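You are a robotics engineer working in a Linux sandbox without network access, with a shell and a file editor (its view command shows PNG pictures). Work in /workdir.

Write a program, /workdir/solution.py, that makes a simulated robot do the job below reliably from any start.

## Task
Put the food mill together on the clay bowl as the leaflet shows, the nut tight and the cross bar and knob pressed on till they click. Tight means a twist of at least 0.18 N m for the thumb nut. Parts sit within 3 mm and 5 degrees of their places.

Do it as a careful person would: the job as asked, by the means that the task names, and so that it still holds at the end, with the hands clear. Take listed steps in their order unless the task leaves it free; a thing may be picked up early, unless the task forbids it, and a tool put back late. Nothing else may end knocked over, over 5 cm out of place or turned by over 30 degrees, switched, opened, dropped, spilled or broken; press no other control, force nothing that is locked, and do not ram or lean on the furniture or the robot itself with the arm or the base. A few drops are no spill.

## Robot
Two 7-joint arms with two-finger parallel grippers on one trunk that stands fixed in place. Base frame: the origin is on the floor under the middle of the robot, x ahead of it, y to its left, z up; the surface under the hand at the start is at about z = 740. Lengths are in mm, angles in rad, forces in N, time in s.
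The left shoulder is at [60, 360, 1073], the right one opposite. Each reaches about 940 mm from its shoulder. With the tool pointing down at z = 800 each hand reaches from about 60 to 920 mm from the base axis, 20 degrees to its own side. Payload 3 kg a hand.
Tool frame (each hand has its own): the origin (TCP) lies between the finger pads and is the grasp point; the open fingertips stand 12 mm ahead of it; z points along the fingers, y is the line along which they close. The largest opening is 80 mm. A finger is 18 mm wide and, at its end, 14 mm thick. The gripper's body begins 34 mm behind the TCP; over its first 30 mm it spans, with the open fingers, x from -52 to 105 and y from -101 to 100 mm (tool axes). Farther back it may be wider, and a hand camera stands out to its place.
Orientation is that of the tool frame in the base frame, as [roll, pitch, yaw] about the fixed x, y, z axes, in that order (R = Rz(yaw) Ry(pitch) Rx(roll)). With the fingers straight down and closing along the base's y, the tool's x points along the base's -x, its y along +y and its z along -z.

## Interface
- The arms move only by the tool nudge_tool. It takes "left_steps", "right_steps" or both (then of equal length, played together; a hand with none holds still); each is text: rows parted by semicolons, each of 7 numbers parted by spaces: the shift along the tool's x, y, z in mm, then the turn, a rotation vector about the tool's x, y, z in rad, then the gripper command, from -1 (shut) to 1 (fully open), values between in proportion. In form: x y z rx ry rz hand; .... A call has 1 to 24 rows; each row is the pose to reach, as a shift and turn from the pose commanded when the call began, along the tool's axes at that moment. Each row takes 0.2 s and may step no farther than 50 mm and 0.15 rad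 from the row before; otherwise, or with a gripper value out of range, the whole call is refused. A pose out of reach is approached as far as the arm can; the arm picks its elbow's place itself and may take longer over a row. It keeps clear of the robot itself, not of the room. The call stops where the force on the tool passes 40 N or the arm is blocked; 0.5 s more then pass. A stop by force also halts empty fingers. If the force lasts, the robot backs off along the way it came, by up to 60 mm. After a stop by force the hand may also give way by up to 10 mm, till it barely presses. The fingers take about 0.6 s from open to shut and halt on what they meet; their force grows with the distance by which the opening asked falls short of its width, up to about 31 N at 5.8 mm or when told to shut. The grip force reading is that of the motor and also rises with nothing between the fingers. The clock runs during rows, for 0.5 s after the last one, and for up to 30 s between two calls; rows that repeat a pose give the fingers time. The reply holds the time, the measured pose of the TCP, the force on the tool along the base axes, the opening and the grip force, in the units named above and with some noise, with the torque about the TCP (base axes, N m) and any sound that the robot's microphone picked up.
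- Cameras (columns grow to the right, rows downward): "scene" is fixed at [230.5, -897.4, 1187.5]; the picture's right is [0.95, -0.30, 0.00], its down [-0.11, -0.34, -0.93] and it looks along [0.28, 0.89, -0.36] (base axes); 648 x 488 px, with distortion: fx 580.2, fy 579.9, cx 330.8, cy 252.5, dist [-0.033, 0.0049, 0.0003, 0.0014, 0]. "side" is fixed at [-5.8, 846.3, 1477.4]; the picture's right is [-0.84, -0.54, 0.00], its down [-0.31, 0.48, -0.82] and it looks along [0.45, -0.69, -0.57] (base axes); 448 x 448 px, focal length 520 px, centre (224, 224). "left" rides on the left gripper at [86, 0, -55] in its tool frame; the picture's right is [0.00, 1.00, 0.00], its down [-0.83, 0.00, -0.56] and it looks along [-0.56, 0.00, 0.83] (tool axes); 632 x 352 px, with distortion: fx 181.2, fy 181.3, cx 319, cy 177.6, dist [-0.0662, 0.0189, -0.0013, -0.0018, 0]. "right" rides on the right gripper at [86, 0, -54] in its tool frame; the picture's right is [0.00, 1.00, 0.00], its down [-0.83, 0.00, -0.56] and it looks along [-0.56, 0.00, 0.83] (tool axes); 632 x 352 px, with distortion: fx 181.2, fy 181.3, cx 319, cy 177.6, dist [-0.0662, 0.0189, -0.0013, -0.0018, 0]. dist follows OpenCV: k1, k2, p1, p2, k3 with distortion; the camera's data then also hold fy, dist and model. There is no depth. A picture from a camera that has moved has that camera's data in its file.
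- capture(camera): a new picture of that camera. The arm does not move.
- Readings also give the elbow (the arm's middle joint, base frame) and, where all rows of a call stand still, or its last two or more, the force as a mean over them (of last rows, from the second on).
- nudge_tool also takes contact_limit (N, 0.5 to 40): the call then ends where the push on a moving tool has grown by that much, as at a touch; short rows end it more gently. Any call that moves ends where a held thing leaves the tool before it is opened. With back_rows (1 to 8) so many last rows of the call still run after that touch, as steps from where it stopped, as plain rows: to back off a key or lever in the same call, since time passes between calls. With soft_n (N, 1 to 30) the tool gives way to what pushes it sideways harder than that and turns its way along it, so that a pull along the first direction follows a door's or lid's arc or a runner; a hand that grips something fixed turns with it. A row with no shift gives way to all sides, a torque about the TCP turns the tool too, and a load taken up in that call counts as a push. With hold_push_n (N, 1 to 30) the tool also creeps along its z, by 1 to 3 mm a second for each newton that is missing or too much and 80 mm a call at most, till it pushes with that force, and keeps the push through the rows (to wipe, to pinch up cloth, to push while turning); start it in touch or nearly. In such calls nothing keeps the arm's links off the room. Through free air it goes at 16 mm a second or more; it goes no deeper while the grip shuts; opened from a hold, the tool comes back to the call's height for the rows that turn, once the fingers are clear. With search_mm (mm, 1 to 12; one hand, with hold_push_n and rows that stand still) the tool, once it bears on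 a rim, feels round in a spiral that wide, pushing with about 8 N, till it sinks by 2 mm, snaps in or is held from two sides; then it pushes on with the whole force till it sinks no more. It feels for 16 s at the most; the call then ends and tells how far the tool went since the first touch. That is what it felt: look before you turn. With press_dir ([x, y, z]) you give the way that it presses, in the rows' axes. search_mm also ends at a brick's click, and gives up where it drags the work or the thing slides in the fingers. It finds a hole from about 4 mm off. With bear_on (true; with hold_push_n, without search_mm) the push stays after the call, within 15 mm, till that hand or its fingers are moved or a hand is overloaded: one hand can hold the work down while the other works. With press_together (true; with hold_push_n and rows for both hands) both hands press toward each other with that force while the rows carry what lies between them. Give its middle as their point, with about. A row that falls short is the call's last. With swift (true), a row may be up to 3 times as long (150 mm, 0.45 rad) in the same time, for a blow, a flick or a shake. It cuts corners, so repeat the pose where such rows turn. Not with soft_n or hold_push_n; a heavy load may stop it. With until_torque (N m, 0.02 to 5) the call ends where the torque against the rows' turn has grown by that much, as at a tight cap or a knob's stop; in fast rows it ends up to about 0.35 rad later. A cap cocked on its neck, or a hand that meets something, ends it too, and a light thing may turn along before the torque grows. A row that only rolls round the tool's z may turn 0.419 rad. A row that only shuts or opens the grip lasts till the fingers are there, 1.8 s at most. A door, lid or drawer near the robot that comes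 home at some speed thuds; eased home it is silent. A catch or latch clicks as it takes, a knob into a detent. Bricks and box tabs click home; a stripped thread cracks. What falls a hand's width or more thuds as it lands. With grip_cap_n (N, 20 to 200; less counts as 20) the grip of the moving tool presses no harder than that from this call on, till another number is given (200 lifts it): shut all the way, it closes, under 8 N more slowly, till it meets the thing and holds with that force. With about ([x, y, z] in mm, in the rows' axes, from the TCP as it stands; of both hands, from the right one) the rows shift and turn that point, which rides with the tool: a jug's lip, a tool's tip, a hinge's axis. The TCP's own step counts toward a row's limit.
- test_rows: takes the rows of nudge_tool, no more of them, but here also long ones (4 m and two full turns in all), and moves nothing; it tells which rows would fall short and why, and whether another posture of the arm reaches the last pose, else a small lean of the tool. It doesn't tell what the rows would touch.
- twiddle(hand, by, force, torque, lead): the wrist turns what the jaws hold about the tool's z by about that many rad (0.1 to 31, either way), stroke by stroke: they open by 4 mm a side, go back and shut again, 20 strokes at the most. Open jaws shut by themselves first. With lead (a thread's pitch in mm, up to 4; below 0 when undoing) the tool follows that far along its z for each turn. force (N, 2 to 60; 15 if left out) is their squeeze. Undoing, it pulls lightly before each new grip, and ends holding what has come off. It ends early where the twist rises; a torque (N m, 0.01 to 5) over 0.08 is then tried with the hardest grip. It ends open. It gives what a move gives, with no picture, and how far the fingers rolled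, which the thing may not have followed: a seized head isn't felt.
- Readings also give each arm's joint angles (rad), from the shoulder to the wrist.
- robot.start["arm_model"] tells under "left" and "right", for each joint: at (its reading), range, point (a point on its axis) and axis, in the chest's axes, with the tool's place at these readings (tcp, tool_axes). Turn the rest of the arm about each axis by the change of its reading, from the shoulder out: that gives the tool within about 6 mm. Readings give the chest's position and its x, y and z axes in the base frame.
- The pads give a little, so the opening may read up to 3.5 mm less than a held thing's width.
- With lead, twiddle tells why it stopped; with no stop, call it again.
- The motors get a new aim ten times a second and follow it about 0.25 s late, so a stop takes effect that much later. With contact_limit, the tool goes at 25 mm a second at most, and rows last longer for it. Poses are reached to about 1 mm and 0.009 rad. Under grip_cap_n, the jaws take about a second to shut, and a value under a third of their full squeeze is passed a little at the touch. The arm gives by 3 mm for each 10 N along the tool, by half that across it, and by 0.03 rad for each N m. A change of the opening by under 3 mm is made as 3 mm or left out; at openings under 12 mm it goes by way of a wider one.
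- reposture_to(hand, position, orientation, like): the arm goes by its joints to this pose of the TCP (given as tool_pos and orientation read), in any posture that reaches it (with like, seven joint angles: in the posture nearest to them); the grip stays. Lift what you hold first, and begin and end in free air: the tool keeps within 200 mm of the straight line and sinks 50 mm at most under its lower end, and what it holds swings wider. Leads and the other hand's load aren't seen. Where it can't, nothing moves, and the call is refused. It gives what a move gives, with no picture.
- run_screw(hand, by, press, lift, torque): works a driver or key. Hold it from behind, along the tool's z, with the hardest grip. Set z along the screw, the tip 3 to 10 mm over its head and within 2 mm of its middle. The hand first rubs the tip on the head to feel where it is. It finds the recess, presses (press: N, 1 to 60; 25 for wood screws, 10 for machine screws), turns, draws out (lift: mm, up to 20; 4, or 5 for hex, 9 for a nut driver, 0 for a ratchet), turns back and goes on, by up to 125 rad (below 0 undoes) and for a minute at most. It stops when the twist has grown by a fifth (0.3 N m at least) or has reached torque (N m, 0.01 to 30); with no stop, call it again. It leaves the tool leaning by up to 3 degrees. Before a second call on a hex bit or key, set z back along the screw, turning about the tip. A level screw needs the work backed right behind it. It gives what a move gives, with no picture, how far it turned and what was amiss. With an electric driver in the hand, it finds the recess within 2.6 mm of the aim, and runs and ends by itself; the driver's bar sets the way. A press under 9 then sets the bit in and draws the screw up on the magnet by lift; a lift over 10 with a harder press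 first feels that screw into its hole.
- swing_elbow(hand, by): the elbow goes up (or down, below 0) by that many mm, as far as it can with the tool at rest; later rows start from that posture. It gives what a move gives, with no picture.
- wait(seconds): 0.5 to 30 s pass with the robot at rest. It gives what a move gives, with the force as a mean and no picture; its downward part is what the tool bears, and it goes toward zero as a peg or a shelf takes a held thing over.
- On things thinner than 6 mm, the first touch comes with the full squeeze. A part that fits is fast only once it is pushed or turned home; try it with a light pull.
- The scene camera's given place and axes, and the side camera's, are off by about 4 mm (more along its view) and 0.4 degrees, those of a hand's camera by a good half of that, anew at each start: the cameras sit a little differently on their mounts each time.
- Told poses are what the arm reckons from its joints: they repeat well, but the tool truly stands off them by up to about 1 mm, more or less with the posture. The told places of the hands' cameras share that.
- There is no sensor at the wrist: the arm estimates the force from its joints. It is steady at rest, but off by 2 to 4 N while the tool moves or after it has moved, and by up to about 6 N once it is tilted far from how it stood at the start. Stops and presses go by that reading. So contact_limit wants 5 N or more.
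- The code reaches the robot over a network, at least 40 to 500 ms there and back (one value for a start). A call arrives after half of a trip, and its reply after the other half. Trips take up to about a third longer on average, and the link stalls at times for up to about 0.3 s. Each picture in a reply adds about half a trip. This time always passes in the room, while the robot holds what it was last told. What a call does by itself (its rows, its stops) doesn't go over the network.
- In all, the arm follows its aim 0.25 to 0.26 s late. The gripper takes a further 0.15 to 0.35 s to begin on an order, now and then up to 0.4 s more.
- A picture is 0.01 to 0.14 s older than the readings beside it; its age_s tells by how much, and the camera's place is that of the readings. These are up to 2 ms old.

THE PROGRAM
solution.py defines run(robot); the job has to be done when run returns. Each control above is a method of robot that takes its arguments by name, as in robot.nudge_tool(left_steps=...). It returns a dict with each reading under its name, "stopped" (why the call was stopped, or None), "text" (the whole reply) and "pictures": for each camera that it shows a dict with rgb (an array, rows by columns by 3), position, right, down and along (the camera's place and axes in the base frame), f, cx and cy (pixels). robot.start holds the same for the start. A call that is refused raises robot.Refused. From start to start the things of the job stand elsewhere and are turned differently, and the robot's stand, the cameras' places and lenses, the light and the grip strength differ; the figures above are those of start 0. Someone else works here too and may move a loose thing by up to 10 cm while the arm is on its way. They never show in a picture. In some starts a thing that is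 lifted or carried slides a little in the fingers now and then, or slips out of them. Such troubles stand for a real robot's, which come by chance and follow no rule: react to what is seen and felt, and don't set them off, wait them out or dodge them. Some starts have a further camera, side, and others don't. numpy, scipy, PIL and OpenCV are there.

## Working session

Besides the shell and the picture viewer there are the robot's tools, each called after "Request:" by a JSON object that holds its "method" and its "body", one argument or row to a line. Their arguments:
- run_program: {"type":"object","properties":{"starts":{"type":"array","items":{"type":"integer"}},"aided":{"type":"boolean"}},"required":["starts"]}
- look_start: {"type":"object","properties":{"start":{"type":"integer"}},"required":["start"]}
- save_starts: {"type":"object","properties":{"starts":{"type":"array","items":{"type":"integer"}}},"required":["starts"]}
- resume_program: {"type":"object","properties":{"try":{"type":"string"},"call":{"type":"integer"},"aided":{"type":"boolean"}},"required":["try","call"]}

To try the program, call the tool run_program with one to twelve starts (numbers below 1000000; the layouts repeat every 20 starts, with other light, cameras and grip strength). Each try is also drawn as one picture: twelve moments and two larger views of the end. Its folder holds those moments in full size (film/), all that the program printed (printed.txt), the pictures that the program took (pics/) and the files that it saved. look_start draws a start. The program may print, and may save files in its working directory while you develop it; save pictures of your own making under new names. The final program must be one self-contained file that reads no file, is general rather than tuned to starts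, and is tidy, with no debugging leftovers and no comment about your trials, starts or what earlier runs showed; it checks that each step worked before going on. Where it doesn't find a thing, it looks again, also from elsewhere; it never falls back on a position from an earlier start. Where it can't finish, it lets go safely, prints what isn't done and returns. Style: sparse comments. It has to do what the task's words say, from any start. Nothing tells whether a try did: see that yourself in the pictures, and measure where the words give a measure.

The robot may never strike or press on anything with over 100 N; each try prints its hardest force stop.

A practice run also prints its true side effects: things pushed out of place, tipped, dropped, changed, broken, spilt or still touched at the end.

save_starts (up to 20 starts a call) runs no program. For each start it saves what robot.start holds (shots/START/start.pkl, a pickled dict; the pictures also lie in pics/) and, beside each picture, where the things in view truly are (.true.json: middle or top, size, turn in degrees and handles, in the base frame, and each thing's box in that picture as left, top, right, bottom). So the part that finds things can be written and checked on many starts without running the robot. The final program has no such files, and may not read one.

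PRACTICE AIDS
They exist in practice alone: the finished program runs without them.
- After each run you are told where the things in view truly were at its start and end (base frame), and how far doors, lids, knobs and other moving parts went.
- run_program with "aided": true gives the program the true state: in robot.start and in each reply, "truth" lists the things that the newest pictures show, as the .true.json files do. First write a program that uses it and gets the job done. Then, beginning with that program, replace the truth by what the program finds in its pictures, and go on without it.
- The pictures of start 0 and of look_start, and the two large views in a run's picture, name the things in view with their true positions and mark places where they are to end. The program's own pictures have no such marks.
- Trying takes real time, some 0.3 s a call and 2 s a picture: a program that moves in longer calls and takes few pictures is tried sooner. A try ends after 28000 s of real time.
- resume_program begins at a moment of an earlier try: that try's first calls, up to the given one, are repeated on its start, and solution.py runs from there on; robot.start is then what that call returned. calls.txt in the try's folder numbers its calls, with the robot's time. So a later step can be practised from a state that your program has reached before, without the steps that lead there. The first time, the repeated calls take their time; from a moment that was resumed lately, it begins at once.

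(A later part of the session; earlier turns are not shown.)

```bash
cd /workdir && sed -n 420,580p src/h_job.py
```

```text
        holder.jaws(13)
        holder.move(holding_poses(shaft, towards)[0], 4)
        self.scene.poses[CRANK] = upright(self.scene.poses[CRANK].p, towards)
        return holder, turner

    def tighten(self):
        scene = self.scene
        shaft, towards = scene.poses[PADDLE].p, scene.poses[HOPPER].yaw + 0.03
        holder, turner = self.fork_crank(shaft, towards)
        wrench = holding_poses(shaft, towards)[1]
        turner.opening = 36
        self.travel(turner, wrench.raised(60))
        turner.settle(wrench.raised(25))
        if turner.feel(wrench, -UP, 4, 8) > 3:
            raise Trouble("something is in the way to the nut")
        screwing = Screwing(holder, turner, wrench, level(towards))
        screwing.run_down()
        screwing.square_crank()
        screwing.pull_tight()
        scene.fast.add(NUT)
        self.clear_hands()

    # ---- taking up play

    def centre(self, part, riders, offsets, off_centre, enough):
        """Slides the part, and the riders with it, to the middle of what bears them. Tells whether they got there."""
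        scene, kind = self.scene, part.kind
        for _ in range(5):
            option = self.first_in_reach(part, self.takings(part, scene.poses[kind]))
            if option is None:
                break
            _, arm, tool, grip, _ = option
            arm.opening = grip.opening
            views = self.look_from(arm, Pose(scene.poses[kind](kind.middle), tool.R), offsets)
            scene.spot_mill(views)
            off = off_centre(views)
            note("off", kind, off)  # dev
            if norm(off) < enough:
                return True
            tool = scene.poses[kind] @ grip.pose
            self.travel(arm, backed(tool, 45))
            self.grasp(kind, arm, tool, grip, squeeze=20)
            arm.move(arm.aim.moved(off + 0.4 * unit(off)), 5)
            scene.poses.update({rider: scene.poses[rider].moved(off) for rider in riders})
            arm.jaws(grip.opening)
            arm.move(backed(arm.aim, 45), 12)
        return False

    def centre_paddle(self):
        """The sieve has play in the hopper, and the cross bar goes on best over a shaft that stands in the middle."""
        self.centre(PARTS[PADDLE], (SIEVE, PADDLE), ((40, 80), (-40, 80), (0, 70)), self.scene.paddle_off_centre, 1.0)

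    def centre_mill(self):
        if not self.centre(MILL_BY_BAR, PARTS, ((-110, 76), (110, 76), (0, 76)), self.scene.mill_off_centre, 1.2):
            raise Trouble("the mill can't be set in the middle of the bowl")
        self.centred = True

    # ---- when things go wrong

    def look_for_lost(self, arm):
        """Looks where the part has come down. Over the bowl it may have fallen into its place."""
        scene, part, pose = self.scene, arm.lost, arm.pose @ arm.held
        note("SLIP", part.kind, pose)  # dev
        arm.lost, arm.opening = None, arm.grip.opening
        if scene.over_bowl(pose) and scene.seats(part):
            scene.poses[part.kind] = scene.seat_like(part, pose)
            arm.move(arm.aim.raised(40), 12)
            return
        scene.poses[part.kind] = below = upright(pose.at_height(TABLE).p, pose.yaw)
        arm.move(arm.aim.raised(40), 12)
        above = hand_pose(below.p, heading(below.p - arm.shoulder), -0.17)
        if not scene.spot(part.kind, self.look_from(arm, above, ((-90, 190), (90, 190), (0, 150)))):
            del scene.poses[part.kind]

    def put_aside(self, arm):
        part, grip = arm.load, arm.grip
        arm.move(arm.aim.raised(part.lead + 20), 8)
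        for places in self.free_places(part.kind, grip.leaves, arm.aim.p):
            cloud = self.scene.cloud(places[0].p, [part.kind])
            cost, goal = min(((strain(arm, (part.release(grip, goal) @ grip.pose).raised(3), grip.opening, cloud), goal)
                              for goal in places), key=first)
            if cost < math.inf:
                self.set_down(arm, goal)
                return
        raise Trouble(f"there is no room to put the {part.kind.name} down")

    def clear_hands(self):
        """Puts down what the hands carry, and takes them away, the more upright one first."""
        for arm in sorted(self.arms, key=lambda arm: arm.aim.R[2, 2]):
            if arm.load:
                self.put_aside(arm)
            elif not arm.parked and arm.aim.p[2] < TABLE + 200:
                arm.jaws(max(arm.opening, min(arm.gap + 14, WIDE), 30))
                arm.move(backed(arm.aim, 50), 10)
            self.park(arm)

    def persist(self, step, *arguments):
        """Tries the step again after a trouble, unless the same one keeps coming up."""
        troubles = collections.Counter()
        while True:
            try:
                if lost := [arm for arm in self.arms if arm.lost]:
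                    self.look_for_lost(lost[0])
                elif troubles:
                    self.clear_hands()
                    if sum(troubles.values()) > 1:
                        self.survey()
                return step(*arguments)
            except Trouble as trouble:
                note("TROUBLE", str(trouble))  # dev
                troubles[str(trouble)] += 1
                if troubles[str(trouble)] > (6 if isinstance(trouble, Slip) else 3) or sum(troubles.values()) > 12:
                    raise
                print(f"Trying again: {trouble}.")

    def give_up(self):
        with contextlib.suppress(Trouble):
            self.clear_hands()
        for arm in self.arms:
            with contextlib.suppress(Trouble):
                if arm.load:
                    arm.feel(arm.aim.at_height(TABLE), -UP, 5, 7)
                    self.let_go(arm, arm.pose @ arm.held)
                self.park(arm)

    # ---- the whole

    def prepare(self):
        self.require(BOWL, HOPPER)
        for _ in range(3):
            self.scene.hopper_yaw = self.choose_hopper_yaw()
            if (part := self.barred_part()) is None:
                return
            self.bring(part)

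    def assemble(self):
        self.persist(self.prepare)
        for part in PARTS.values():
            self.persist(self.mount, part)
            if part.kind is PADDLE:
                self.persist(self.centre_paddle)
        self.persist(self.centre_mill)
        self.persist(self.clear_hands)

    def left_to_do(self):
        steps = [f"fit the {kind.name}" for kind in PARTS if kind not in self.scene.mill]
        steps += ["tighten the nut"] * (NUT not in self.scene.fast) + ["centre the mill"] * (not self.centred)
        return steps + [f"take the {arm.name} hand away" for arm in self.arms if not arm.parked]


def run(robot):
    job = Job(robot)
    try:
        job.assemble()
    except Trouble as trouble:
        job.give_up()
        print(f"Stopped because {trouble}. Not done: {', '.join(job.left_to_do()) or 'nothing'}.")
    else:
        print("The food mill stands assembled on the bowl.")
```

```bash
cd /workdir && cat src/e_arm.py src/f_plan.py
```

```text
# ---------------------------------------------------------------- arms

DOWN = np.diag([-1.0, 1, -1])
SHUT, WIDE = 0.0, 80.0
UPPER_ARM, FOREARM = 326.6, 392.8


class Trouble(Exception):
    """A step went wrong."""


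class Slip(Trouble):
    """The held thing has left the fingers."""


class OutOfReach(Trouble):
    """The arm went as far as it could."""


def straight(start, end, pace):
    way, angle = start.apart(end)
    count = max(1, math.ceil(max(way / pace, angle / 0.11)))
    spin = rotvec(end.R @ start.R.T)
    return [start.moved((end.p - start.p) * k / count, spin * k / count) for k in range(1, count + 1)]


def backed(tool, way):
    return tool.moved(-way * tool.R[:, 2])


class Arm:
    def __init__(self, robot, name, readings):
        self.robot, self.name, self.readings = robot, name, readings
        self.side = 1 if name == "left" else -1
        self.shoulder = readings["chest position"] + vec(60, 360 * self.side, 0)
        self.rest = hand_pose((360, 540 * self.side, 1075), 0, -0.17)
        self.aim, self.opening, self.heard = self.pose, WIDE, ""
        self.load = self.lost = self.grip = self.held = None
        self.mount, self.bias, self.tint = MOUNT, np.zeros(3), np.zeros(2)

    def reading(self, name):
        return np.array(self.readings[f"{self.name}_{name}"], float)

    @property
    def pose(self):
        return Pose(self.reading("tool_pos"), Rotation.from_euler("xyz", self.reading("orientation")).as_matrix())

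    @property
    def gap(self):
        return float(self.reading("finger_gap"))

    @property
    def parked(self):
        return self.pose.apart(self.rest)[0] < 20

    def shot(self):
        picture = self.robot.capture(camera=self.name)["pictures"][self.name]
        return picture, self.pose, self.gap

    def view(self, picture, _, gap):
        return View(picture, (camera_pose(picture) @ MOUNT.inv).moved(-self.bias), self.mount, gap, self.tint)

    def look(self):
        return self.view(*self.shot())

    def calibrate(self, shots):
        self.bias = np.median([(camera_pose(picture) @ MOUNT.inv).p - tool.p for picture, tool, _ in shots], 0)
        tints = np.vstack([chroma(picture["rgb"])[:222:3, ::3].reshape(-1, 2) for picture, _, _ in shots])
        self.tint = np.median(tints[tints[:, 0] < np.percentile(tints[:, 0], 15) + 0.05], 0)
        self.mount = calibrate([self.view(*shot) for shot in shots])

    def skeleton(self, tool):
        """The elbow and the wrist for this pose, and by roughly how many mm it lies within the arm's reach."""
        along = tool.R[:, 2]
        out = level(heading(tool.p - 207 * along - self.shoulder))
        ahead = unit(np.cross(along, np.cross(UP, out)))
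        wrist = tool.p - 207 * along - 88 * ahead
        span = norm(wrist - self.shoulder)
        fold = math.acos(np.clip((span ** 2 + FOREARM ** 2 - UPPER_ARM ** 2) / (2 * span * FOREARM), -1, 1))
        dip = fold - math.asin((wrist - self.shoulder)[2] / span)
        elbow = wrist - FOREARM * (math.cos(dip) * out - math.sin(dip) * UP)
        bend = math.atan2(-along[2], along @ out) - dip + 0.21
        roll = math.atan2(tool.R[:, 0] @ np.cross(along, ahead), -tool.R[:, 0] @ ahead)
        ease = min(UPPER_ARM + FOREARM - 8 - span, span - 250, 150 * (bend + 0.3), 150 * (2.6 - bend),
                   150 * (2.75 - abs(wrap(roll + 0.785 * self.side))))
        return elbow, wrist, ease

    def polar(self, tool):
        out, yaw, middle = tool.p - self.shoulder, Pose(R=tool.R @ DOWN).yaw, -0.785 * self.side
        lean = rotvec(turn(-yaw * UP) @ tool.R @ DOWN)
        return vec(norm(out[:2]), heading(out), out[2], middle + wrap(yaw - heading(out) - middle), *lean)

    def swing(self, start, end, pace=40.0):
        """Poses on a way round the shoulder that keeps the wrist within its range."""
        a, b = self.polar(start), self.polar(end)
        count = max(1, math.ceil(start.apart(end)[0] / pace))
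        while True:
            poses = [Pose(self.shoulder + v[0] * level(v[1]) + v[2] * UP, turn((v[1] + v[3]) * UP) @ turn(v[4:]) @ DOWN)
                     for v in np.linspace(a, b, count + 1)]
            excess = max(max(way / pace, angle * 330 / pace) for way, angle in map(Pose.apart, poses, poses[1:]))
            if excess <= 1:
                return poses[1:]
            count = math.ceil(count * excess)

    def rows(self, poses):
        rows, last = [], np.zeros(3)
        for step in (self.aim.inv @ pose for pose in poses):
            spin = rotvec(step.R)
            last = min(spin, spin - 2 * math.pi * unit(spin), key=lambda s: norm(s - last))
            rows.append(" ".join(f"{v:.4f}" for v in (*step.p, *last, self.opening / 40 - 1)))
        return {f"{self.name}_steps": "; ".join(rows)}

    def reaches(self, *stations):
        poses = [pose for a, b in zip((self.aim, *stations), stations) for pose in self.swing(a, b, 260)]
        try:
            return "short" not in self.robot.test_rows(**self.rows(poses))["text"]
        except self.robot.Refused:
            return False

    def nudge(self, poses, **options):
        try:
            reply = self.robot.nudge_tool(**self.rows(poses), **options)
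        except self.robot.Refused as refusal:
            raise Trouble(f"a move was refused: {refusal}") from None
        self.readings.update(reply)
        self.heard += " ".join(line for line in reply["text"].splitlines() if "heard" in line)
        line, self.aim = unit(poses[-1].p - poses[0].p), poses[-1]
        if "row's line" in reply["text"]:
            self.aim = self.aim.moved(line * (line @ (self.pose.p - self.aim.p)))
        elif reply["stopped"] or "now the measured" in reply["text"]:
            self.aim = self.pose
        log_call(self, poses, options, reply)  # dev
        if self.load and ("left the tool" in reply["text"] or self.gap < max(self.grip.width - 5, 1)):
            self.load, self.lost = None, self.load
            raise Slip(f"the {self.lost.kind.name} slipped out of the fingers")
        return reply["stopped"]

    def follow(self, poses, **options):
        """Plays the poses, and tells whether a limit given in the options ended the move."""
        count = math.ceil(len(poses) / 24)
        for k in range(count):
            batch = poses[len(poses) * k // count:len(poses) * (k + 1) // count]
            stopped = self.nudge(batch, **options)
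            if stopped and options:
                return True
            if stopped:
                raise Trouble(f"the {self.name} arm was stopped on its way")
            way, angle = self.pose.apart(batch[-1])
            if not options and (way > 6 or angle > 0.035):
                self.aim = self.pose
                raise OutOfReach(f"the {self.name} arm did not reach its aim")
        return False

    def move(self, goal, pace=30.0, **options):
        return self.follow(straight(self.aim, goal, pace), **options)

    def feel(self, goal, way, pace, limit):
        """Goes onto the goal along that direction unless it meets something. Tells how far short it ends."""
        start = goal.moved(way * (way @ (self.aim.p - goal.p)))
        self.follow(straight(start, goal, pace), contact_limit=limit)
        return float(way @ (goal.p - self.pose.p))

    def trust(self, share):
        """Corrects the aim by the readings; only in free air."""
        self.aim = self.aim.moved(share * (self.pose.p - self.aim.p), share * rotvec(self.pose.R @ self.aim.R.T))

    def settle(self, goal, pace=30.0):
        """The arm leaves out very small steps, so each correction comes by way of a larger one."""
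        for _ in range(3):
            self.follow(straight(self.aim, goal.moved(3 * UP, 0.024 * UP), pace) + [goal])
            miss, angle = self.pose.p - goal.p, self.pose.apart(goal)[1]
            self.trust(0.75)
            if norm(miss * (1, 1, 0.4)) < 0.5 and angle < 0.004:
                break

    def jaws(self, opening, **options):
        self.opening = opening
        if opening != SHUT:
            self.load = None
        self.nudge([self.aim] * 2, **options)

    def roll(self, angle, **options):
        count = math.ceil(abs(angle) / 0.4)
        return self.nudge([self.aim @ upright((0, 0, 0), angle * (k + 1) / count) for k in range(count)], **options)

    def roll_to(self, goal):
        """Goes to a pose that lies close by but for a roll."""
        angle = (self.aim.inv @ goal).yaw
        count = math.ceil(abs(angle) / 0.4 + 1e-6)
        self.follow([goal @ upright((0, 0, 0), angle * (k / count - 1)) for k in range(count + 1)])


# ---------------------------------------------------------------- grips and clearance

LEANS = (0, 0.2, -0.2, 0.45, -0.45, 0.6, -0.6, 0.72, -0.72)


class Grip:
    """The hand's pose in a thing's frame. A relay grip only serves to bring the thing from one posture on the table
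    to another.

    Where the hand has no room, it lets go by drop above the seat, or with the thing aslant on the table.
    """

    def __init__(self, pose, width, bother, relay=None, drop=0.0, aslant=0.0, play=13):
        self.pose, self.width, self.bother, self.drop, self.aslant = pose, width, bother, drop, aslant
        self.final, (self.takes, self.leaves) = relay is None, relay or (STANDING, STANDING)
        self.opening = max(width, 11) + play


class Part:
    """A thing's grips, and its seat in its base's frame.

    It may first touch at lead above the seat, has gone in at leeway, and is tried at so many taps round its aim.
    """

    def __init__(self, kind, grips, base, seat, lead, leeway, taps=16, clicks=False):
        self.kind, self.grips, self.base, self.seat = kind, grips, base, upright(seat)
        self.lead, self.leeway, self.taps, self.clicks = lead, leeway, taps, clicks

    def release(self, grip, goal):
        """The part's pose at the moment when it is let go."""
        if not on_table(goal):
            return goal.raised(grip.drop)
        hand = goal.R @ grip.pose.R
        pose = goal.moved(spin=-grip.aslant * np.sign(hand[2, 0]) * hand[:, 1])
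        return pose.raised(TABLE - self.kind.lowest(pose))


def on_table(pose):
    return pose.p[2] < TABLE + 45


def round_yaws():
    return np.linspace(0, 2 * math.pi, ROUND, endpoint=False)


def lean_bother(pitch):
    return 8 * pitch ** 2 + 2 * abs(pitch)


def stem_grips(width, z, drop=0.0, drop_per_lean=0.0):
    grips = []
    for yaw, pitch in itertools.product(round_yaws(), LEANS):
        fall = drop + drop_per_lean * abs(pitch)
        relay = None if fall < 40 else (STANDING, STANDING)
        grips.append(Grip(hand_pose((0, 0, z + 2 * abs(pitch)), yaw, pitch), width, lean_bother(pitch), relay, fall))
    return grips


def tipping_grips(kind, posture, width, aslant, places):
    """Slanting grips that turn a fallen thing into the next better posture."""
    return [Grip(backed(hand_pose((0, 0, z), heading(kind.rests[LYING].R[2]) + flip, pitch), back), width, 0,
                 (posture, posture - 1), aslant=aslant) for flip in (0, math.pi) for z, back, pitch in places]


def lying_grips(kind, width, z):
    """Grips from above, across the thing or end to end, that get it out of a corner."""
    rest, length, grips = kind.rests[LYING], 2 * kind.middle[2], []
    holds = [(rest((0, 0, z)), 0, width)] + [(rest(kind.middle), math.pi / 2, length)] * (kind in (SPRING, KNOB))
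    for (place, skew, span), flip, pitch, (lift, play) in itertools.product(holds, (0, math.pi), LEANS, ((0, 13), (4, 7))):
        hand = hand_pose((*place[:2], TABLE + 13.5 + lift + 6 * abs(pitch)), heading(rest.R[:, 2]) + skew + flip, pitch)
        grips.append(Grip(rest.inv @ hand, span, lean_bother(pitch) + skew + lift / 2, (LYING, LYING), play=play))
    return grips


def flat_grips(width, places):
    return [Grip(hand_pose((x, 0, z + 6 * abs(pitch)), yaw, pitch), width, bother + lean_bother(pitch))
            for x, z, bother in places for yaw in (0, math.pi) for pitch in LEANS]


def crank_grips():
    by_pin = [Grip(hand_pose((CRANK_PIN, 0, 22 + 2 * abs(pitch)), side * math.pi / 2 + skew, pitch), 8,
                   2 + 2 * abs(pitch) + abs(skew), (STANDING, STANDING))
              for side in (-1, 1) for skew in (0, -0.3, 0.3) for pitch in LEANS]
    return by_pin + flat_grips(18, [(26, 13.5, 0), (36, 13.5, 0.2), (46, 13.5, 0.6), (30, 15.5, 1)])


def wall_grips():
    return [Grip(hand_pose(78.2 * level(a) + 57 * UP, a + side * math.pi / 2, 0, side * WALL_LEAN), 3.8, abs(math.cos(a)))
            for a in np.radians([*range(30, 151, 15), 210, 225, 240, 300, 315, 330]) for side in (-1, 1)]


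def paddle_grips():
    return (stem_grips(12, 64) + lying_grips(PADDLE, 12, 70)
            + tipping_grips(PADDLE, LYING, 12, 0.45, [(70, 4, -1.45), (70, 4, 1.3)]))


def spring_grips():
    return (stem_grips(19.4, 22, 20, 30) + lying_grips(SPRING, 19.4, 18)
            + tipping_grips(SPRING, LYING, 19.4, 0.2, [(20, 6, -1.1), (24, 6, -1.2), (24, 8, 0.8)]))


def nut_grips():
    return (stem_grips(25.4, 14) + lying_grips(NUT, 25.4, 9.5)
            + tipping_grips(NUT, LYING, 25.4, 0.3, [(14, 4, -1.1), (14, 5, 0.8)])
            + tipping_grips(NUT, INVERTED, 25.4, 0.3, [(-1, 0, -2.67), (-2, 0, 2.37)]))


def knob_grips():
    return (stem_grips(31, 28) + lying_grips(KNOB, 31, 28)
            + tipping_grips(KNOB, LYING, 31, 0, [(28, 3, -0.95), (28, 3, 0.6)])
            + tipping_grips(KNOB, INVERTED, 23.5, 0.5, [(5, 0, -2.6), (5, 0, 2.35)]))


PARTS = {part.kind: part for part in (
    Part(HOPPER, wall_grips(), BOWL, (0, 0, 51), 16, 8, taps=1),
    Part(SIEVE, stem_grips(12, 17.5, 18, 120), HOPPER, (0, 0, 3), 24, 22, taps=1),
    Part(PADDLE, paddle_grips(), SIEVE, (0, 0, 3), 20, 6),
    Part(SPRING, spring_grips(), PADDLE, (0, 0, 28), 66, 24, taps=7),
    Part(BAR, flat_grips(24, [(0, 8.5, 0), (0, 13, 1), (22, 13, 3), (-22, 13, 3)]), HOPPER, (0, 0, 70), 30, 4,
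         clicks=True),
    Part(CRANK, crank_grips(), PADDLE, (0, 0, 74), 20, 3.5),
    Part(NUT, nut_grips(), PADDLE, (0, 0, 88), 6, 2.2),
    Part(KNOB, knob_grips(), CRANK, (CRANK_PIN, 0, 8), 20, 9, clicks=True))}
MILL_BY_BAR = Part(BAR, flat_grips(24, [(-55, 13.5, 0), (55, 13.5, 0)]), HOPPER, (0, 0, 70), 0, 0)


def box_gap(points, low, high):
    return math.sqrt((np.maximum(np.maximum(low - points, points - high), 0) ** 2).sum(1).min(initial=1e6))


def clearance(arm, tool, opening, cloud):
    """How far the fingertips, and the rest of the hand and the forearm, stay from the cloud and the table."""
    half = opening / 2
    boxes = np.array([((-9.5, half, -6), (9.5, half + 14, 10)), ((-10.5, half + 7, -34), (10.5, half + 27, -9)),
                      ((-26, 0, -100), (26, 102, -34)), ((-52, 0, -85), (-26, 25, -42)),
                      ((26, 0, -105), (80, 8, -66)), ((-50, 0, -250), (70, 90, -102))])
    elbow, wrist, _ = arm.skeleton(tool)
    balls = [(tool((93, 0, -66)), 20)] + [(wrist + way * unit(elbow - wrist), 66) for way in (0, 90, 180)]
    points = tool.inv(cloud)
    points = points[(np.abs(points[:, :2]) < 150).all(1) & (points[:, 2] < 60)]
    points[:, 1] = np.abs(points[:, 1])
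    up = tool.R[2] * (1, -np.sign(tool.R[2, 1]), 1)
    gaps = [min(box_gap(points, *span), tool.p[2] + (span * up).min(0).sum() - TABLE) for span in boxes]
    for centre, radius in balls:
        near = cloud[cloud[:, 2] > centre[2] - radius - 50]
        gaps.append(min(box_gap(near, centre, centre), centre[2] - TABLE) - radius)
    return min(gaps[:2]), min(gaps[2:])


def strain(arm, tool, opening, cloud):
    """How awkward the pose is: infinite where it is out of reach or too close to anything."""
    ease = min(arm.skeleton(pose)[2] for pose in (tool, tool.raised(70)))
    if ease < 0 or tool.R[2, 2] > -0.3:
        return math.inf
    tips, body = np.min([clearance(arm, pose, opening, cloud) for pose in (tool, backed(tool, 45))], 0)
    if tips < 1 or body < 4:
        return math.inf
    return 25 / (ease + 8) + 2 / min(tips, 5) + 15 / min(body, 40) + (1 + tool.R[2, 2])


def holding_poses(shaft, towards):
    """The hand that forks the crank's pin, and the one that turns the nut, for the paddle at shaft."""
    fork = hand_pose(shaft + 72 * level(towards) + 99 * UP, towards + math.pi, 1.05)
    return fork, hand_pose(shaft + 101.5 * UP, towards)
```

```bash
cd /workdir && cat src/g_scene.py src/c_parts.py
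```

```text
# ---------------------------------------------------------------- the scene

THINGS = (BOWL, HOPPER, BOARD, LEAFLET, BAR, SIEVE, PADDLE, KNOB, NUT, CRANK, SPRING)
SURE = 0.52


def twins(kind, pose):
    """Poses that look the same as this one, as far as its grips don't cover them."""
    if kind.posture(pose) == INVERTED:
        return [pose @ upright((0, 0, 0), yaw) for yaw in round_yaws()]
    reverse = pose @ Pose(2 * kind.middle * UP, turn([math.pi, 0, 0]))
    return [pose, reverse] if kind is SPRING and kind.posture(pose) == LYING else [pose]


def alike(kind, pose, reference):
    """Of the poses that look the same as this one, the nearest to the reference."""
    pose = max(twins(kind, pose), key=lambda twin: twin.R[:, 2] @ reference.R[:, 2])
    twist = (pose.inv @ reference).yaw
    return pose @ upright((0, 0, 0), twist - (kind.turns < ROUND) * wrap(twist, 2 * math.pi / kind.turns))


def measure_hold(kind, held, views):
    """The thing's pose in the tool's frame, and its support. Where it has slid, it has done so downward."""
    down = views[-1].tool.R.T @ -UP
    plumb = Pose(R=turn([0, -math.atan2(down[0], down[2]), 0]))
    views, held = [view.from_tool(plumb) for view in views], plumb @ held
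    spin, roll = 0.05 if kind is PADDLE else 0.02, 0.01 if kind in (BAR, CRANK) else 0.05
    snug = fit(kind.shape, held, views, (0.5, 0.4, 0.5, 0.01, 0.02, spin), reaches=(4, 3, 2, 2, 1.5))
    size = np.linalg.norm(held(kind.bulk), axis=1).max()
    slack = (2 if kind is HOPPER else 0.15, 0.5, 4, roll, 0.1, spin)
    starts = [Pose((0, 0, z), turn([a * min(2 * roll, 10 / size), b * min(0.2, 12 / size), 0])) @ held
              for z in (0, 4, 8, 12) for a in (0, -1, 1) for b in (0, -1, 1)]
    rough = sorted((fit(kind.shape, start, views[-1:], slack, reaches=(8, 6, 4, 3, 2)) for start in starts), key=first)
    slid = max((fit(kind.shape, pose, views, slack, reaches=(3, 2, 1.5)) for _, pose in rough[-6:]), key=first)
    note("hold", kind, held, snug, slid)  # dev
    support, pose = slid if slid[0] > snug[0] + 0.04 else snug
    return support, plumb.inv @ pose


def fit_hopper(guess, views, others):
    """The hopper's rings fit in any yaw, and the rim's two edges are easily taken for each other: both take a search."""
    def by_marks(yaw):
        support, found = fit(HOPPER_MARKS, rings @ upright((0, 0, 0), yaw), views, (0, 0, 0, 0, 0, 0.03), others, (3, 2))
        return support + 0.3 * standout("green", found(HOPPER.patch[::7]), views) - 0.05 * abs(yaw), found

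    rings = fit(HOPPER.shape, guess, views, (5, 5, 1, 0.004, 0.004, 0), others)[1]
    for span in (0.3, math.pi):
        rating, pose = max(map(by_marks, np.arange(-span, span, 0.03)), key=first)
        if rating > 0.42:
            break
    starts = [pose] + [pose.moved(4 * level(a)) for a in round_yaws()[::4]]
    return max((fit(HOPPER.shape, start, views, (5, 5, 1, 0.004, 0.004, 0.03), others) for start in starts), key=first)


class Scene:
    """Where the things were last seen, which of them belong to the mill by now, and which are fast on it."""

    def __init__(self):
        self.poses, self.mill, self.fast, self.table, self.hopper_yaw = {}, [], set(), None, 0.0

    def cloud(self, near=None, without=(), poses=None):
        poses = {**self.poses, **(poses or {})}
        points = np.vstack([np.zeros((0, 3))] + [pose(k.bulk) for k, pose in poses.items() if k not in without])
        return points if near is None else points[np.linalg.norm(points[:, :2] - near[:2], axis=1) < 420]

    def loose_top(self, carried):
        """The top of the tallest thing that someone may have moved meanwhile."""
        return self.cloud(without=(LEAFLET, carried, *self.mill))[:, 2].max(initial=TABLE + 20)

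    def others(self, kind):
        return [(other.shape, self.poses[other]) for other in self.mill if other is not kind]

    def over_bowl(self, pose):
        return BOWL in self.poses and norm((pose.p - self.poses[BOWL].p)[:2]) < 100 and pose.p[2] > TABLE + 45

    def seats(self, part):
        """The poses in which the part is in its place."""
        kind = part.kind
        if part.base not in (BOWL, *self.mill):
            return []
        place = (self.poses[part.base] @ part.seat).p
        yaw = self.hopper_yaw if kind is HOPPER else self.poses[HOPPER].yaw
        if kind is BAR:
            place[:2] = (place[:2] + self.poses[PADDLE].p[:2]) / 2
        if kind is CRANK:
            yaw += wrap(self.poses[PADDLE].yaw - yaw, math.pi / 2)
        return [upright(place, yaw + 2 * math.pi * k / kind.turns) for k in range(kind.turns)]

    def seat_like(self, part, pose):
        return min(self.seats(part), key=lambda seat: seat.apart(pose)[1])

    def search(self, kind, chart, known):
        allowed = chart.cover(self.table, 4)
        for other in known:
            similar = other.colour == kind.colour or (kind is SPRING and other is not BOARD)
            if other is not kind and other not in self.mill[1:] and (similar or other in (BOWL, HOPPER, LEAFLET)):
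                allowed &= ~chart.cover(self.poses[other](other.bulk * (0.8 if other is BOWL else 1)), 4)
        rating, pose = find(kind, chart, allowed, self.poses.get(BOARD), self.poses.get(kind))
        note("search", kind, rating, pose)  # dev
        if rating < SURE:
            return None
        hover = kind.hover(pose)
        return pose.raised(np.clip(hover, -1, 1.5) - hover) if hover < 4 else pose

    def survey(self, views):
        if self.mill:
            with contextlib.suppress(Trouble):
                self.spot_mill(nearest_views(views, self.poses[HOPPER].p))
        chart = Chart(views, (150, -700), (1150, 800))
        if self.table is None:
            self.table = chart.places(np.argwhere(chart.table_top()))
        known = list(self.mill)
        for kind in THINGS:
            pose = None if kind in self.mill else self.search(kind, chart, known)
            if pose is not None:
                self.poses[kind] = pose
                known.append(kind)
        self.poses = {kind: self.poses[kind] for kind in known}

    def spot(self, kind, views):
        """Looks for a loose thing round its last place. The newest view has to show it, too."""
        middle = self.poses[kind](kind.middle)[:2]
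        pose = self.search(kind, Chart(views, middle - 160, middle + 160), self.poses)
        if pose is None:
            return False
        if kind is SPRING:
            pose = fit(kind.shape, pose, views, (3, 3, 0.1, 0.003, 0.003, 0.1))[1]
        self.poses[kind] = pose
        return judge(kind, pose, views[-1:], np.zeros(6), reaches=(2,))[0] > 0.7 * SURE

    def spot_mill(self, views):
        """Measures the hopper on the bowl, and takes the parts in it along."""
        last, others = self.poses[HOPPER], self.others(HOPPER)
        fits = [fit_hopper(last, views, others)]
        if fits[0][0] < 0.33:
            chart = Chart(views, last.p[:2] - 160, last.p[:2] + 160)
            guesses = chart.search(HOPPER, upright(last.p * UP), np.ones(chart.size, bool))
            fits += [fit_hopper(guess, views, others) for _, guess in guesses]
        support, pose = max(fits, key=first)
        note("mill", HOPPER, support, pose)  # dev
        if support < 0.25:
            raise Trouble("the mill is not where it was")
        shift = upright(pose.p, pose.yaw) @ last.inv
        for kind in self.mill:
            if kind is not BOWL or norm(pose.p - last.p) > 15:
                self.poses[kind] = shift @ self.poses[kind]

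    def refine(self, kind, views):
        """Measures a part of the mill that has some play."""
        slack = (0.7, 0.7, 0.3, 0.003, 0.003, 0.05)
        support, pose = fit(kind.shape, self.poses[kind], views, slack, self.others(kind), (4, 3, 2, 2, 1.5))
        note("refine", kind, support, pose)  # dev
        if support > 0.25:
            self.poses[kind] = pose

    def paddle_off_centre(self, views):
        """The way from the paddle's shaft to the hopper's middle."""
        self.refine(PADDLE, views)
        return (self.poses[HOPPER].p - self.poses[PADDLE].p) * (1, 1, 0)

    def mill_off_centre(self, views):
        """The way from the hopper's middle to the bowl's. The silhouette tells the rim's outer edge from its inner."""
        hopper = self.poses[HOPPER]
        slack, others = (5, 5, 0.3, 0.003, 0.003, 0.01), [(HOPPER.shape, hopper)]
        pose = upright(hopper.p - PARTS[HOPPER].seat.p)
        pose = fit(BOWL_SILHOUETTE, pose, [view.silhouettes() for view in views], slack, others, (10, 8, 6, 4, 3, 2))[1]
        support, pose = fit(BOWL_RIM, pose, views, slack, others, (2, 1.5, 1.5))
        note("bowl", BOWL, support, pose, pose.p - hopper.p)  # dev
        if support < 0.2:
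            raise Trouble("the bowl does not show under the hopper")
        self.poses[BOWL] = pose
        return (pose.p - hopper.p) * (1, 1, 0)

    def inspect(self, part, views):
        """Tells whether the part shows in its place: True, False where it sits askew, None where it doesn't show.

        The sieve, steel in steel, shows by hiding the bowl's clay.
        """
        kind = part.kind
        if kind is not HOPPER:
            self.spot_mill(views)
        seat = self.seat_like(part, self.poses[kind]).raised(-6 * (kind is NUT and kind in self.fast))
        fits = [fit(kind.shape, seat.raised(lift), views, (2, 2, 2, 0.03, 0.03, 0.1), self.others(kind))
                for lift in ((0,) if kind is SPRING else (0, -6, 7, 14))]
        support, pose = max(fits, key=lambda found: found[0] - 0.004 * abs(found[1].p[2] - seat.p[2]))
        colour, sign = ("clay", -1) if kind is SIEVE else (kind.colour, 1)
        rating = support + sign * standout(colour, pose(kind.patch), views)
        note("inspect", kind, support, rating, seat, pose)  # dev
        if rating < (0.57 if kind is SPRING else 0.33):
            return None
        if kind is SPRING:
            pose = seat
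        off = pose.p - seat.p
        sunk = -8 if kind is NUT else -4
        sits = norm(off[:2]) < (11 if kind is HOPPER else 4.5) and sunk < off[2] < 4 and pose.tilt < 0.07
        sits = bool(sits and (kind is not BAR or pose.apart(seat)[1] < 0.08))
        self.poses[kind] = upright((*pose.p[:2], seat.p[2]), pose.yaw) if sits else pose
        return sits


# ---------------------------------------------------------------- the things

ROUND = 24
STANDING, LYING, INVERTED = range(3)
CRANK_PIN = 68.0
WALL_LEAN = 0.405


class Kind:
    """A thing's looks and bulk. Turns tells in how many yaws it is the same.

    Falls tells which way is down when it lies, and when it is upside down; heights, on what it may rest.
    """

    def __init__(self, name, colour, turns, shape, bulk, patch=None, heights=(0, 7), falls=(),
                 slack=(5, 5, 2, 0.01, 0.01, 0.1), crisp=1.0):
        self.name, self.colour, self.turns, self.shape, self.bulk = name, colour, turns, shape, np.vstack(bulk)
        self.patch, self.heights = self.bulk if patch is None else patch, heights
        self.slack, self.crisp = slack, crisp
        self.middle = (self.bulk.min(0) + self.bulk.max(0)) / 2
        self.rests = [self.resting(vec(*down)) for down in (-UP, *falls)]

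    def resting(self, down):
        pose = Pose(R=turn(unit(np.cross(UP, down) + (1e-6, 0, 0)) * math.acos(-down[2])))
        return pose.moved(np.r_[-pose(self.middle)[:2], TABLE - self.lowest(pose)])

    def lowest(self, pose):
        return min(pose.p[2], pose(self.bulk)[:, 2].min())

    def posture(self, pose):
        return int(np.argmin([abs(rest.tilt - pose.tilt) for rest in self.rests]))

    def hover(self, pose):
        """How far the thing is above, or below, the nearest surface that it may rest on."""
        return min((self.lowest(pose) - TABLE - height for height in self.heights), key=abs)

    @functools.cache
    def template(self, rest):
        """The edges as seen from above, spots of the thing's colour, and a halo round them."""
        patch = rest(self.patch)
        points, tangents, shown = self.shape.edges(rest.inv(patch.mean(0) + 3000 * UP))
        picked = np.flatnonzero(shown)[::max(1, shown.sum() // 45)]
        tops = {tuple(cell): point for point in patch[patch[:, 2].argsort()] for cell in [(point[:2] / 4).round()]}
        tops = np.array([tops[cell] for cell in sorted(tops)])
        corners = cv2.convexHull(np.float32(tops[:, :2]))[:, 0]
        outline = np.vstack([np.linspace(a, b, math.ceil(math.dist(a, b) / 2), endpoint=False)
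                             for a, b in zip(corners, np.roll(corners, -1, 0))])
        outward = unit(np.roll(outline, 2, 0) - np.roll(outline, -2, 0)) @ [[0, 1], [-1, 0]]
        halo = (outline + 7 * outward)[::max(1, len(outline) // 16)]
        nearest = np.linalg.norm(halo[:, None] - tops[:, :2], axis=2).argmin(1)
        spots = np.vstack([np.random.default_rng(0).permutation(some)[:14] for some in (tops, patch)])
        spots -= 2 * unit(spots - patch.mean(0))
        return rest(points[picked]), tangents[picked] @ rest.R.T, spots, np.c_[halo, tops[nearest, 2]]

    def yaws(self, rest):
        turns = 1 if self.posture(rest) == LYING else self.turns
        if turns == ROUND:
            return [0.0]
        span = 2 * math.pi / turns
        return np.linspace(0, span, math.ceil(span * np.linalg.norm(self.bulk, axis=1).max() / 7), endpoint=False)


def bowl_kind():
    shape = Shape().ring(95.1, 79.5).ring(89.1, 79.5)
    return Kind("bowl", "clay", ROUND, shape, [turned([(50, 0), (80, 35), (95, 70), (95, 81), (89, 81)])],
                turned([(0, 8), (45, 8), (75, 38), (92, 80)]), heights=(0,))


def hopper_marks():
    """The edges by which the hopper's yaw shows: its ears with their posts, and its handle."""
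    shape = Shape()
    shape.wells.append((82.4, 86.5, 69.4))
    for k in (-1, 1):
        shape.line((k * 103.3, -11.4, 69.4), (k * 103.3, 11.4, 69.4)).lathe([(3.5, 70), (3.5, 79)], (k * 95, 0))
        for y in (-11.4, 11.4):
            shape.line((k * 87, y, 69.4), (k * 103.3, y, 69.4))
        shape.line((k * 7.5, -88, 61.7), (k * 7.5, -101, 61.7))
        for z, facing in ((65.1, -k), (54.3, k)):
            shape.line((k * 10.4, -110, z), (k * 10.4, -184, z), (facing, 0, 0), step=4)
    return shape


def hopper_kind():
    shape, handle = hopper_marks().ring(82.4, 69.4).ring(48, 2.7), slab(-11, 11, -193, -103, 61)
    bulk = [turned([(48, 2), (56, 2), (82.4, 64), (86.5, 69.4), (82.4, 69.4)]), slab(-7, 7, -103, -86, 63),
            handle + 7 * UP, handle - 8 * UP]
    for k in (-1, 1):
        shape.ring(86.5, 69.4, span=(k * 0.16, k * (math.pi - 0.16))[::k])
        bulk += [slab(-8, 8, -11.4, 11.4, 69.4) + (k * 95, 0, 0), turned([(3.5, 72), (3.5, 81)], (k * 95, 0))]
    bulk += [upright((0, 0, 0), math.radians(a))(slab(68, 105, -7, 7, z)) for a in (-30, 90, 210) for z in (18, 32)]
    return Kind("hopper", "green", 1, shape, bulk, handle, heights=(0,))


def sieve_kind():
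    shape = Shape().ring(54, 2.4).lathe([(6, 3), (6, 18)]).ring(6, 18.5).ring(3.9, 21)
    return Kind("sieve", "steel", ROUND, shape, [turned([(54, 0), (54, 2.4), (6, 2.4), (6, 21), (0, 21)])])


def paddle_kind():
    shape = Shape().lathe([(12.7, 12), (12.7, 26)]).ring(12.7, 27).lathe([(6, 26), (6, 74)]).ring(6, 74)
    shape.outline(box(-4.15, 4.15, -4.15, 4.15), 81.3).lathe([(3, 81), (3, 91)]).ring(1.9, 92)
    bulk = [turned([(12.7, 0), (12.7, 27), (6, 27), (6, 80), (3, 81), (3, 92)], step=4)]
    for start in (0, math.pi):
        shape.ring(50, 2.1, span=(start, start + 2), rise=16.8)
        for a, z in ((start, 2.1), (start + 2, 18.9)):
            shape.line(15 * level(a) + z * UP, 49 * level(a) + z * UP)
        bulk += [[r * level(start + a) + (2.1 + 8.4 * a) * UP for r in range(15, 51, 5) for a in np.linspace(0, 2, r // 2)]]
    return Kind("paddle", "steel", 2, shape, bulk, falls=[(-0.824, 0.37, 0.429)])


def spring_kind():
    shape = Shape().lathe([(9.5, 1), (9.5, 34)]).ring(9.5, 33.5).ring(9.5, 1)
    return Kind("spring", "coil", ROUND, shape, [turned([(9.7, 0), (9.7, 35), (7.5, 35)], step=3)],
                falls=[(0, -1, 0)], slack=(0.4, 0.4, 0.1, 0.003, 0.003, 0.01), crisp=0.1)


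def bar_kind():
    shape = Shape().plate(box(-103.4, 103.4, -12, 12), 0, 8, step=3)
    shape.ring(4.25, 8, (95, 0)).ring(4.25, 8, (-95, 0)).ring(6.8, 8)
    return Kind("bar", "green", 2, shape, [slab(-104, 104, -12, 12, z, 4) for z in (0, 8)], heights=(0, 15))


def crank_kind():
    pin = (CRANK_PIN, 0)
    shape = Shape().outline(box(-4.8, 4.8, -4.8, 4.8), 7.5).lathe([(4, 8), (4, 24)], pin).ring(4, 24.5, pin)
    shape.ring(2.5, 26, pin).line((-11, -5, 7.5), (-11, 5, 7.5)).line((78, -3, 7.5), (78, 3, 7.5))
    for k in (-1, 1):
        shape.line((-5, k * 10.6, 7.5), (73, k * 7.9, 7.5)).line((-5, k * 10.6, 0), (73, k * 7.9, 0), (0, k, 0))
    shape.plates.append((np.array([(-10, -10.5), (77, -7.6), (77, 7.6), (-10, 10.5)]), 7.5))
    bulk = [slab(-11, 78, -9, 9, z, 4) for z in (0, 7.5)] + [turned([(4, 10), (4, 26)], pin, step=3)]
    return Kind("crank", "steel", 1, shape, bulk, heights=(0, 7, 15))


def nut_kind():
    profile = [(7.5, 0), (7.5, 4), (12.8, 4), (12.8, 15)]
    shape = Shape().lathe(profile).ring(12.8, 15).ring(3.25, 15).ring(12.8, 4).ring(7.5, 0).ring(3.25, 0)
    return Kind("nut", "brass", ROUND, shape, [turned([(4, 0), *profile, (4, 15)], step=3)], falls=[(0, -1, 0), UP])


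def knob_kind():
    profile = [(11.7, 0), (11.8, 18.1), (15.6, 24), (15.6, 32.8), (14.6, 35), (12.8, 37.1)]
    return Kind("knob", "green", ROUND, Shape().rounded(profile), [turned(profile + [(0, 38)], step=3)],
                falls=[(0, -0.987, -0.16), UP])


def board_kind():
    shape = Shape().outline(box(-135, 135, -75, 75), 7, step=8)
    top = slab(-135, 135, -75, 75, 7)
    bulk = [top, turned([(6, 7), (6, 17), (0, 17)], (100, -41))]
    for x in (-85, -35, 40):
        shape.line((x - 4, -66, 15), (x - 4, 66, 15), step=8).line((x + 4, -66, 15), (x + 4, 66, 15), step=8)
        bulk.append(slab(x - 4, x + 4, -71, 71, 15))
    return Kind("board", "wood", 1, shape, bulk, top, heights=(0,))


def leaflet_kind():
    lean = Pose((0, -96.5, 3), turn([1.05, 0, 0]))
    shape = Shape().line((-210, -96.5, 3), (210, -96.5, 3), step=10)
    for x in (-210, 210):
        shape.line(lean((x, 0, 0)), lean((x, 130, 0)), step=10)
    bulk = [lean(slab(-211, 211, 0, 303, 0, 8)), slab(-211, 211, -96, 96, 4, 12)]
    return Kind("leaflet", "steel", 1, shape, bulk, lean(slab(-210, 210, 0, 40, 0)), heights=(0,))


BOWL, HOPPER, SIEVE, PADDLE, SPRING = bowl_kind(), hopper_kind(), sieve_kind(), paddle_kind(), spring_kind()
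BAR, CRANK, NUT, KNOB, BOARD, LEAFLET = bar_kind(), crank_kind(), nut_kind(), knob_kind(), board_kind(), leaflet_kind()
BOWL_RIM, BOWL_SILHOUETTE, HOPPER_MARKS = Shape().ring(95.1, 79.5), Shape().ring(96.1, 79.5), hopper_marks()
```

```bash
cd /workdir && grep -H "SLIP" runs/*/log.txt | cut -c1-200; echo; ls runs | tail -30; cat dev/hooks.py; cat dev/x2.py; cat tmp/rel.py
```

```text
runs/026_start0/log.txt: 246.5 #137 SLIP spring (390.5 -120.2 840.1 y160.9 t0.2,0.3)  TRUE(275.0 -260.0 740 y86 t0)
runs/026_start0/log.txt: 439.4 #257 SLIP bar (490.9 -138.2 885.8 y89.1 t-0.2,-0.1)  TRUE(468.0 -207.0 755 y-96 t0)
runs/026_start0/log.txt: 928.9 #546 SLIP knob (579.3 -154.3 800.2 y7.2 t0.3,0.2)  TRUE(618.0 -319.0 740 y-21 t0)
runs/026_start16/log.txt: 293.9 #166 SLIP bar (472.6 -150.2 899.7 y-90.1 t-0.3,0.3)  TRUE(440.0 -215.0 755 y-90 t0)
runs/026_start4/log.txt: 139.6 #75 SLIP sieve (552.0 119.0 786.7 y45.0 t-17.5,-17.5)  TRUE(553.0 119.0 740 y-60 t0)
runs/026_start4/log.txt: 534.9 #294 SLIP nut (724.5 -50.5 866.7 y10.4 t-11.4,-2.0)  TRUE(727.0 -76.0 740 y-8 t0)
runs/030_start1/log.txt: 155.9 #68 SLIP sieve (328.1 330.4 821.6 y-0.0 t0.5,0.0)  TRUE(330.0 330.0 740 y-91 t0)
runs/030_start1/log.txt: 237.4 #120 SLIP paddle (550.3 -3.4 843.4 y106.9 t0.0,0.1)  TRUE(551.0 -16.0 740 y107 t0)
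runs/030_start1/log.txt: 379.7 #209 SLIP bar (414.3 -84.5 775.0 y82.8 t-0.3,0.3)  TRUE(415.0 -85.0 755 y-97 t0)
runs/030_start24/log.txt:  89.9 #36 SLIP hopper (765.7 406.2 845.0 y-77.9 t-0.3,-0.0)  TRUE(771.4 459.1 740 y-72 t0)
runs/030_start24/log.txt: 434.2 #244 SLIP crank (660.3 -316.2 760.1 y171.3 t0.2,-0.5)  TRUE(661.3 -316.3 740 y171 t0)
runs/030_start26/log.txt: 951.2 #575 SLIP knob (688.8 -238.0 771.9 y-24.6 t-0.1,0.1)  TRUE(677.0 -433.0 740 y36 t0)
runs/031_start26/log.txt: 102.0 #38 SLIP hopper (637.3 287.7 839.8 y-144.5 t-0.0,-0.3)  TRUE(641.6 304.8 740 y-151 t0)
runs/031_start26/log.txt: 558.0 #315 SLIP nut (789.0 -341.2 787.8 y-3.4 t-0.2,-0.1)  TRUE(797.0 -389.0 740 y-118 t0)
runs/032_start42/log.txt: 231.6 #91 SLIP sieve (342.9 299.1 765.9 y-0.4 t0.8,0.3)  TRUE(342.0 299.0 740 y175 t0)
runs/032_start46/log.txt: 371.6 #173 SLIP spring (698.4 -160.0 811.1 y47.0 t0.1,-0.1)  TRUE(683.0 -313.0 740 y-28 t0)
runs/032_start46/log.txt: 517.2 #265 SLIP crank (655.6 -122.9 766.6 y-22.5 t0.1,0.3)  TRUE(656.0 -122.8 740 y-23 t0)
runs/032_start46/log.txt: 655.7 #339 SLIP nut (786.7 -271.3 790.2 y27.6 t-0.1,0.4)  TRUE(797.0 -389.0 740 y-118 t0)
runs/038_start52/log.txt: 174.1 #78 SLIP sieve (454.5 314.3 826.3 y0.1 t0.3,-0.2)  TRUE(455.0 314.0 740 y-82 t0)
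runs/038_start52/log.txt: 417.7 #218 SLIP bar (478.5 -119.1 775.3 y88.7 t-0.3,-0.3)  TRUE(478.0 -118.0 755 y-91 t0)
runs/038_start54/log.txt: 172.2 #69 SLIP sieve (378.1 179.7 831.4 y0.4 t0.0,0.4)  TRUE(379.0 180.0 740 y112 t0)
runs/038_start58/log.txt: 304.8 #170 SLIP spring (456.1 -49.5 790.5 y-7.3 t-0.0,0.2)  TRUE(442.0 -85.0 747 y164 t0)
runs/038_start58/log.txt: 348.7 #200 SLIP spring (411.0 -195.9 774.5 y-98.1 t-56.7,8.1)  TRUE(397.0 -194.0 737 y82 t90)
runs/039_start54/log.txt: 317.1 #143 SLIP spring (454.1 -51.0 910.7 y-39.8 t0.1,-0.0)  TRUE(370.0 -154.0 747 y-176 t0)
runs/039_start64/log.txt: 394.4 #194 SLIP bar (572.1 -65.9 791.4 y93.0 t-0.2,0.1)  TRUE(546.0 -108.0 755 y-84 t0)

031_start33
031_start35
032_start26
032_start42
032_start46
032_start47
032_start57
033_start42
033_start44
033_start49
033_start55
033_start57
034_start42
035_start42
036_start42
037_start43
037_start45
037_start48
037_start50
037_start51
038_start52
038_start53
038_start54
038_start58
038_start59
039_start54
039_start60
039_start61
039_start62
039_start64
import pickle,time
LOG=[]; OUT=open('log.txt','w'); JOB=[None]; TRUTH={}; NCALL=[0]
NAMES={'clay bowl':'bowl','mill hopper':'hopper','sieve disc':'sieve','mill paddle':'paddle','mill spring':'spring','cross bar':'bar','crank arm':'crank','thumb nut':'nut','crank knob':'knob','instruction leaflet':'leaflet','wide drying board':'board'}
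def fmt(x):
    if isinstance(x,Pose):
        z=x.R[:,2]*np.sign(x.R[2,2]); yaw=x.yaw if x.R[2,2]>0 else Pose(R=x.R@DOWN).yaw
        return '(%.1f %.1f %.1f y%.1f t%.1f,%.1f)'%(*x.p,math.degrees(yaw),math.degrees(z[0]),math.degrees(z[1]))
    if isinstance(x,Kind): return x.name
    if isinstance(x,(float,np.floating)): return '%.2f'%x
    if isinstance(x,(tuple,list,np.ndarray)): return '['+' '.join(fmt(v) for v in x)+']'
    return str(x)
def true_of(kind):
    t=TRUTH.get(kind.name)
    if not t: return ''
    c=np.array(t['centre'],float); y=math.radians(t['yaw']); m={'hopper':(0,-42.5),'crank':(33.7,0)}.get(kind.name,(0,0)); c[:2]-=turn(y*UP)[:2,:2]@m
    return ' TRUE(%.1f %.1f %.0f y%.0f t%s)'%(c[0],c[1],t['foot_top_z'][0],t['yaw'],t['tilt'])
def note(*a):
    t=JOB[0].arms[0].readings['time_s']; k=[x for x in a if isinstance(x,Kind)]
    print('%6.1f #%d'%(t,NCALL[0]),*map(fmt,a),true_of(k[0]) if k and a[0] not in('hold','options','relays') else '',file=OUT,flush=True)
    LOG.append(dict(tag='note',n=NCALL[0],a=plain(a)))
def plain(x): return (x.p,x.R) if isinstance(x,Pose) else x.name if isinstance(x,(Kind,Arm)) else [plain(v) for v in x] if isinstance(x,(list,tuple)) else x
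def log_call(arm,poses,options,reply):
    ex=[l[:200] for l in reply['text'].split('\n') if not l.startswith(('left_','right_','chest','time_s','left joints','right joints'))]
    w,a=arm.pose.apart(poses[-1])
    print('      . %6.1f #%d %s n%d %s err %.1f %.3f gap %.1f F%s %s %s'%(reply['time_s'],NCALL[0],arm.name[0],len(poses),fmt(arm.pose),w,a,arm.gap,reply[arm.name+'_force'],options or '',ex or ''),file=OUT,flush=True)
class Spy:
    def __init__(s,r): s._r=r; s.start=r.start; s.Refused=r.Refused
    def __getattr__(s,n):
        f=getattr(s._r,n)
        def g(**k):
            NCALL[0]+=1; r=f(**k)
            if n=='capture':
                for t in r.get('truth') or []: TRUTH[NAMES[t['name']]]=t
                a=[a for a in JOB[0].arms if a.name==k['camera']]
                if a: a=a[0]; LOG.append(dict(tag='pic',n=NCALL[0],cam=a.name,pic=r['pictures'][a.name],p=a.pose.p,R=a.pose.R,gap=a.gap,truth=r.get('truth'),load=a.load and a.load.kind.name,held=a.load and (a.held.p,a.held.R)))
            return r
        return g
_Job,_run=Job,run
def Job(robot):
    JOB[0]=_Job(robot); return JOB[0]
def run(robot):
    t0=time.process_time()
    try: _run(Spy(robot))
    finally:
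        pickle.dump(LOG+[dict(tag='cal',arms={a.name:(a.mount.p,a.bias,a.tint) for a in JOB[0].arms})],open('log.pkl','wb')); print('cpu %.0f'%(time.process_time()-t0))
def run(robot):
    job=JOB[0]=_Job(Spy(robot)); H,T=job.arms
    T.opening,H.opening=33,SHUT
    shaft=vec(533.5,31.1,797.8); towards=math.radians(90.3)
    wrench=holding_poses(shaft,towards)[1].raised(-1.5); out=level(towards)
    F=open('x.txt','w')
    def tr(tag):
        r=robot.capture(camera='right'); t={x['name'].split()[-1]:x for x in r['truth']}
        print(tag,'yaw %.0f'%math.degrees(Pose(R=T.pose.R@DOWN).yaw),'tw %.2f'%bearing(),'gap %.1f'%T.gap,'TF',T.reading('force'),'HF',H.reading('force'),'Hy %.1f Ty %.1f'%(H.pose.p[1],T.pose.p[1]),'rel %d'%wrap(t['arm']['yaw']-t['paddle']['yaw'],90),'crank',t['arm']['yaw'],t['arm']['tilt'],t['arm']['foot_top_z'],'nut-pad %.0f'%wrap(t['nut']['yaw']-t['paddle']['yaw'],360),'z',t['nut']['foot_top_z'][0],t['nut']['centre'][:2],T.heard,file=F,flush=True)
    def bearing(): return H.reading("force") @ level(towards - math.pi / 2) * CRANK_PIN / 1000
    tr('start')
    for stroke,(cap,push) in enumerate(((20,4),(20,4),(20,4),(20,4),(200,0),(200,0),(200,0))):
        if not push and H.opening==SHUT: H.jaws(13)
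        T.roll_to(wrench.moved(spin=(STROKE-0.35*(push>0))*UP))
        T.jaws(SHUT,grip_cap_n=cap); tr('shut %d'%cap)
        if push:
            T.roll(-0.35); tr('back')
            T.nudge([T.aim.moved(push*out)]); H.nudge([H.aim.moved(-push*out)]); tr('push')
        n=2 if stroke<2 else 4
        for k in range(n):
            T.roll(1.46/n,until_torque=1.5); tr(f's{stroke+23}')
        if push:
            T.nudge([T.aim.moved(-push*out)]); H.nudge([H.aim.moved(push*out)])
        T.jaws(33); tr('open')
import pickle,sys
for run in sys.argv[1:]:
    try: L=pickle.load(open(run+'/log.pkl','rb'))
    except Exception as e: continue
    o=[]
    for e in L:
        if e['tag']=='pic':
            T={t['name']:t for t in e['truth'] or []}
            if 'crank arm' in T and 'mill paddle' in T and 866<T['crank arm']['foot_top_z'][0]<873:
                n=T.get('thumb nut',{}).get('foot_top_z',[0])[0]
                s='%d(n%d)'%((T['crank arm']['yaw']-T['mill paddle']['yaw']+45)%90-45,n)
                if s not in o[-1:]: o.append(s)
    print(run,' '.join(o))
```

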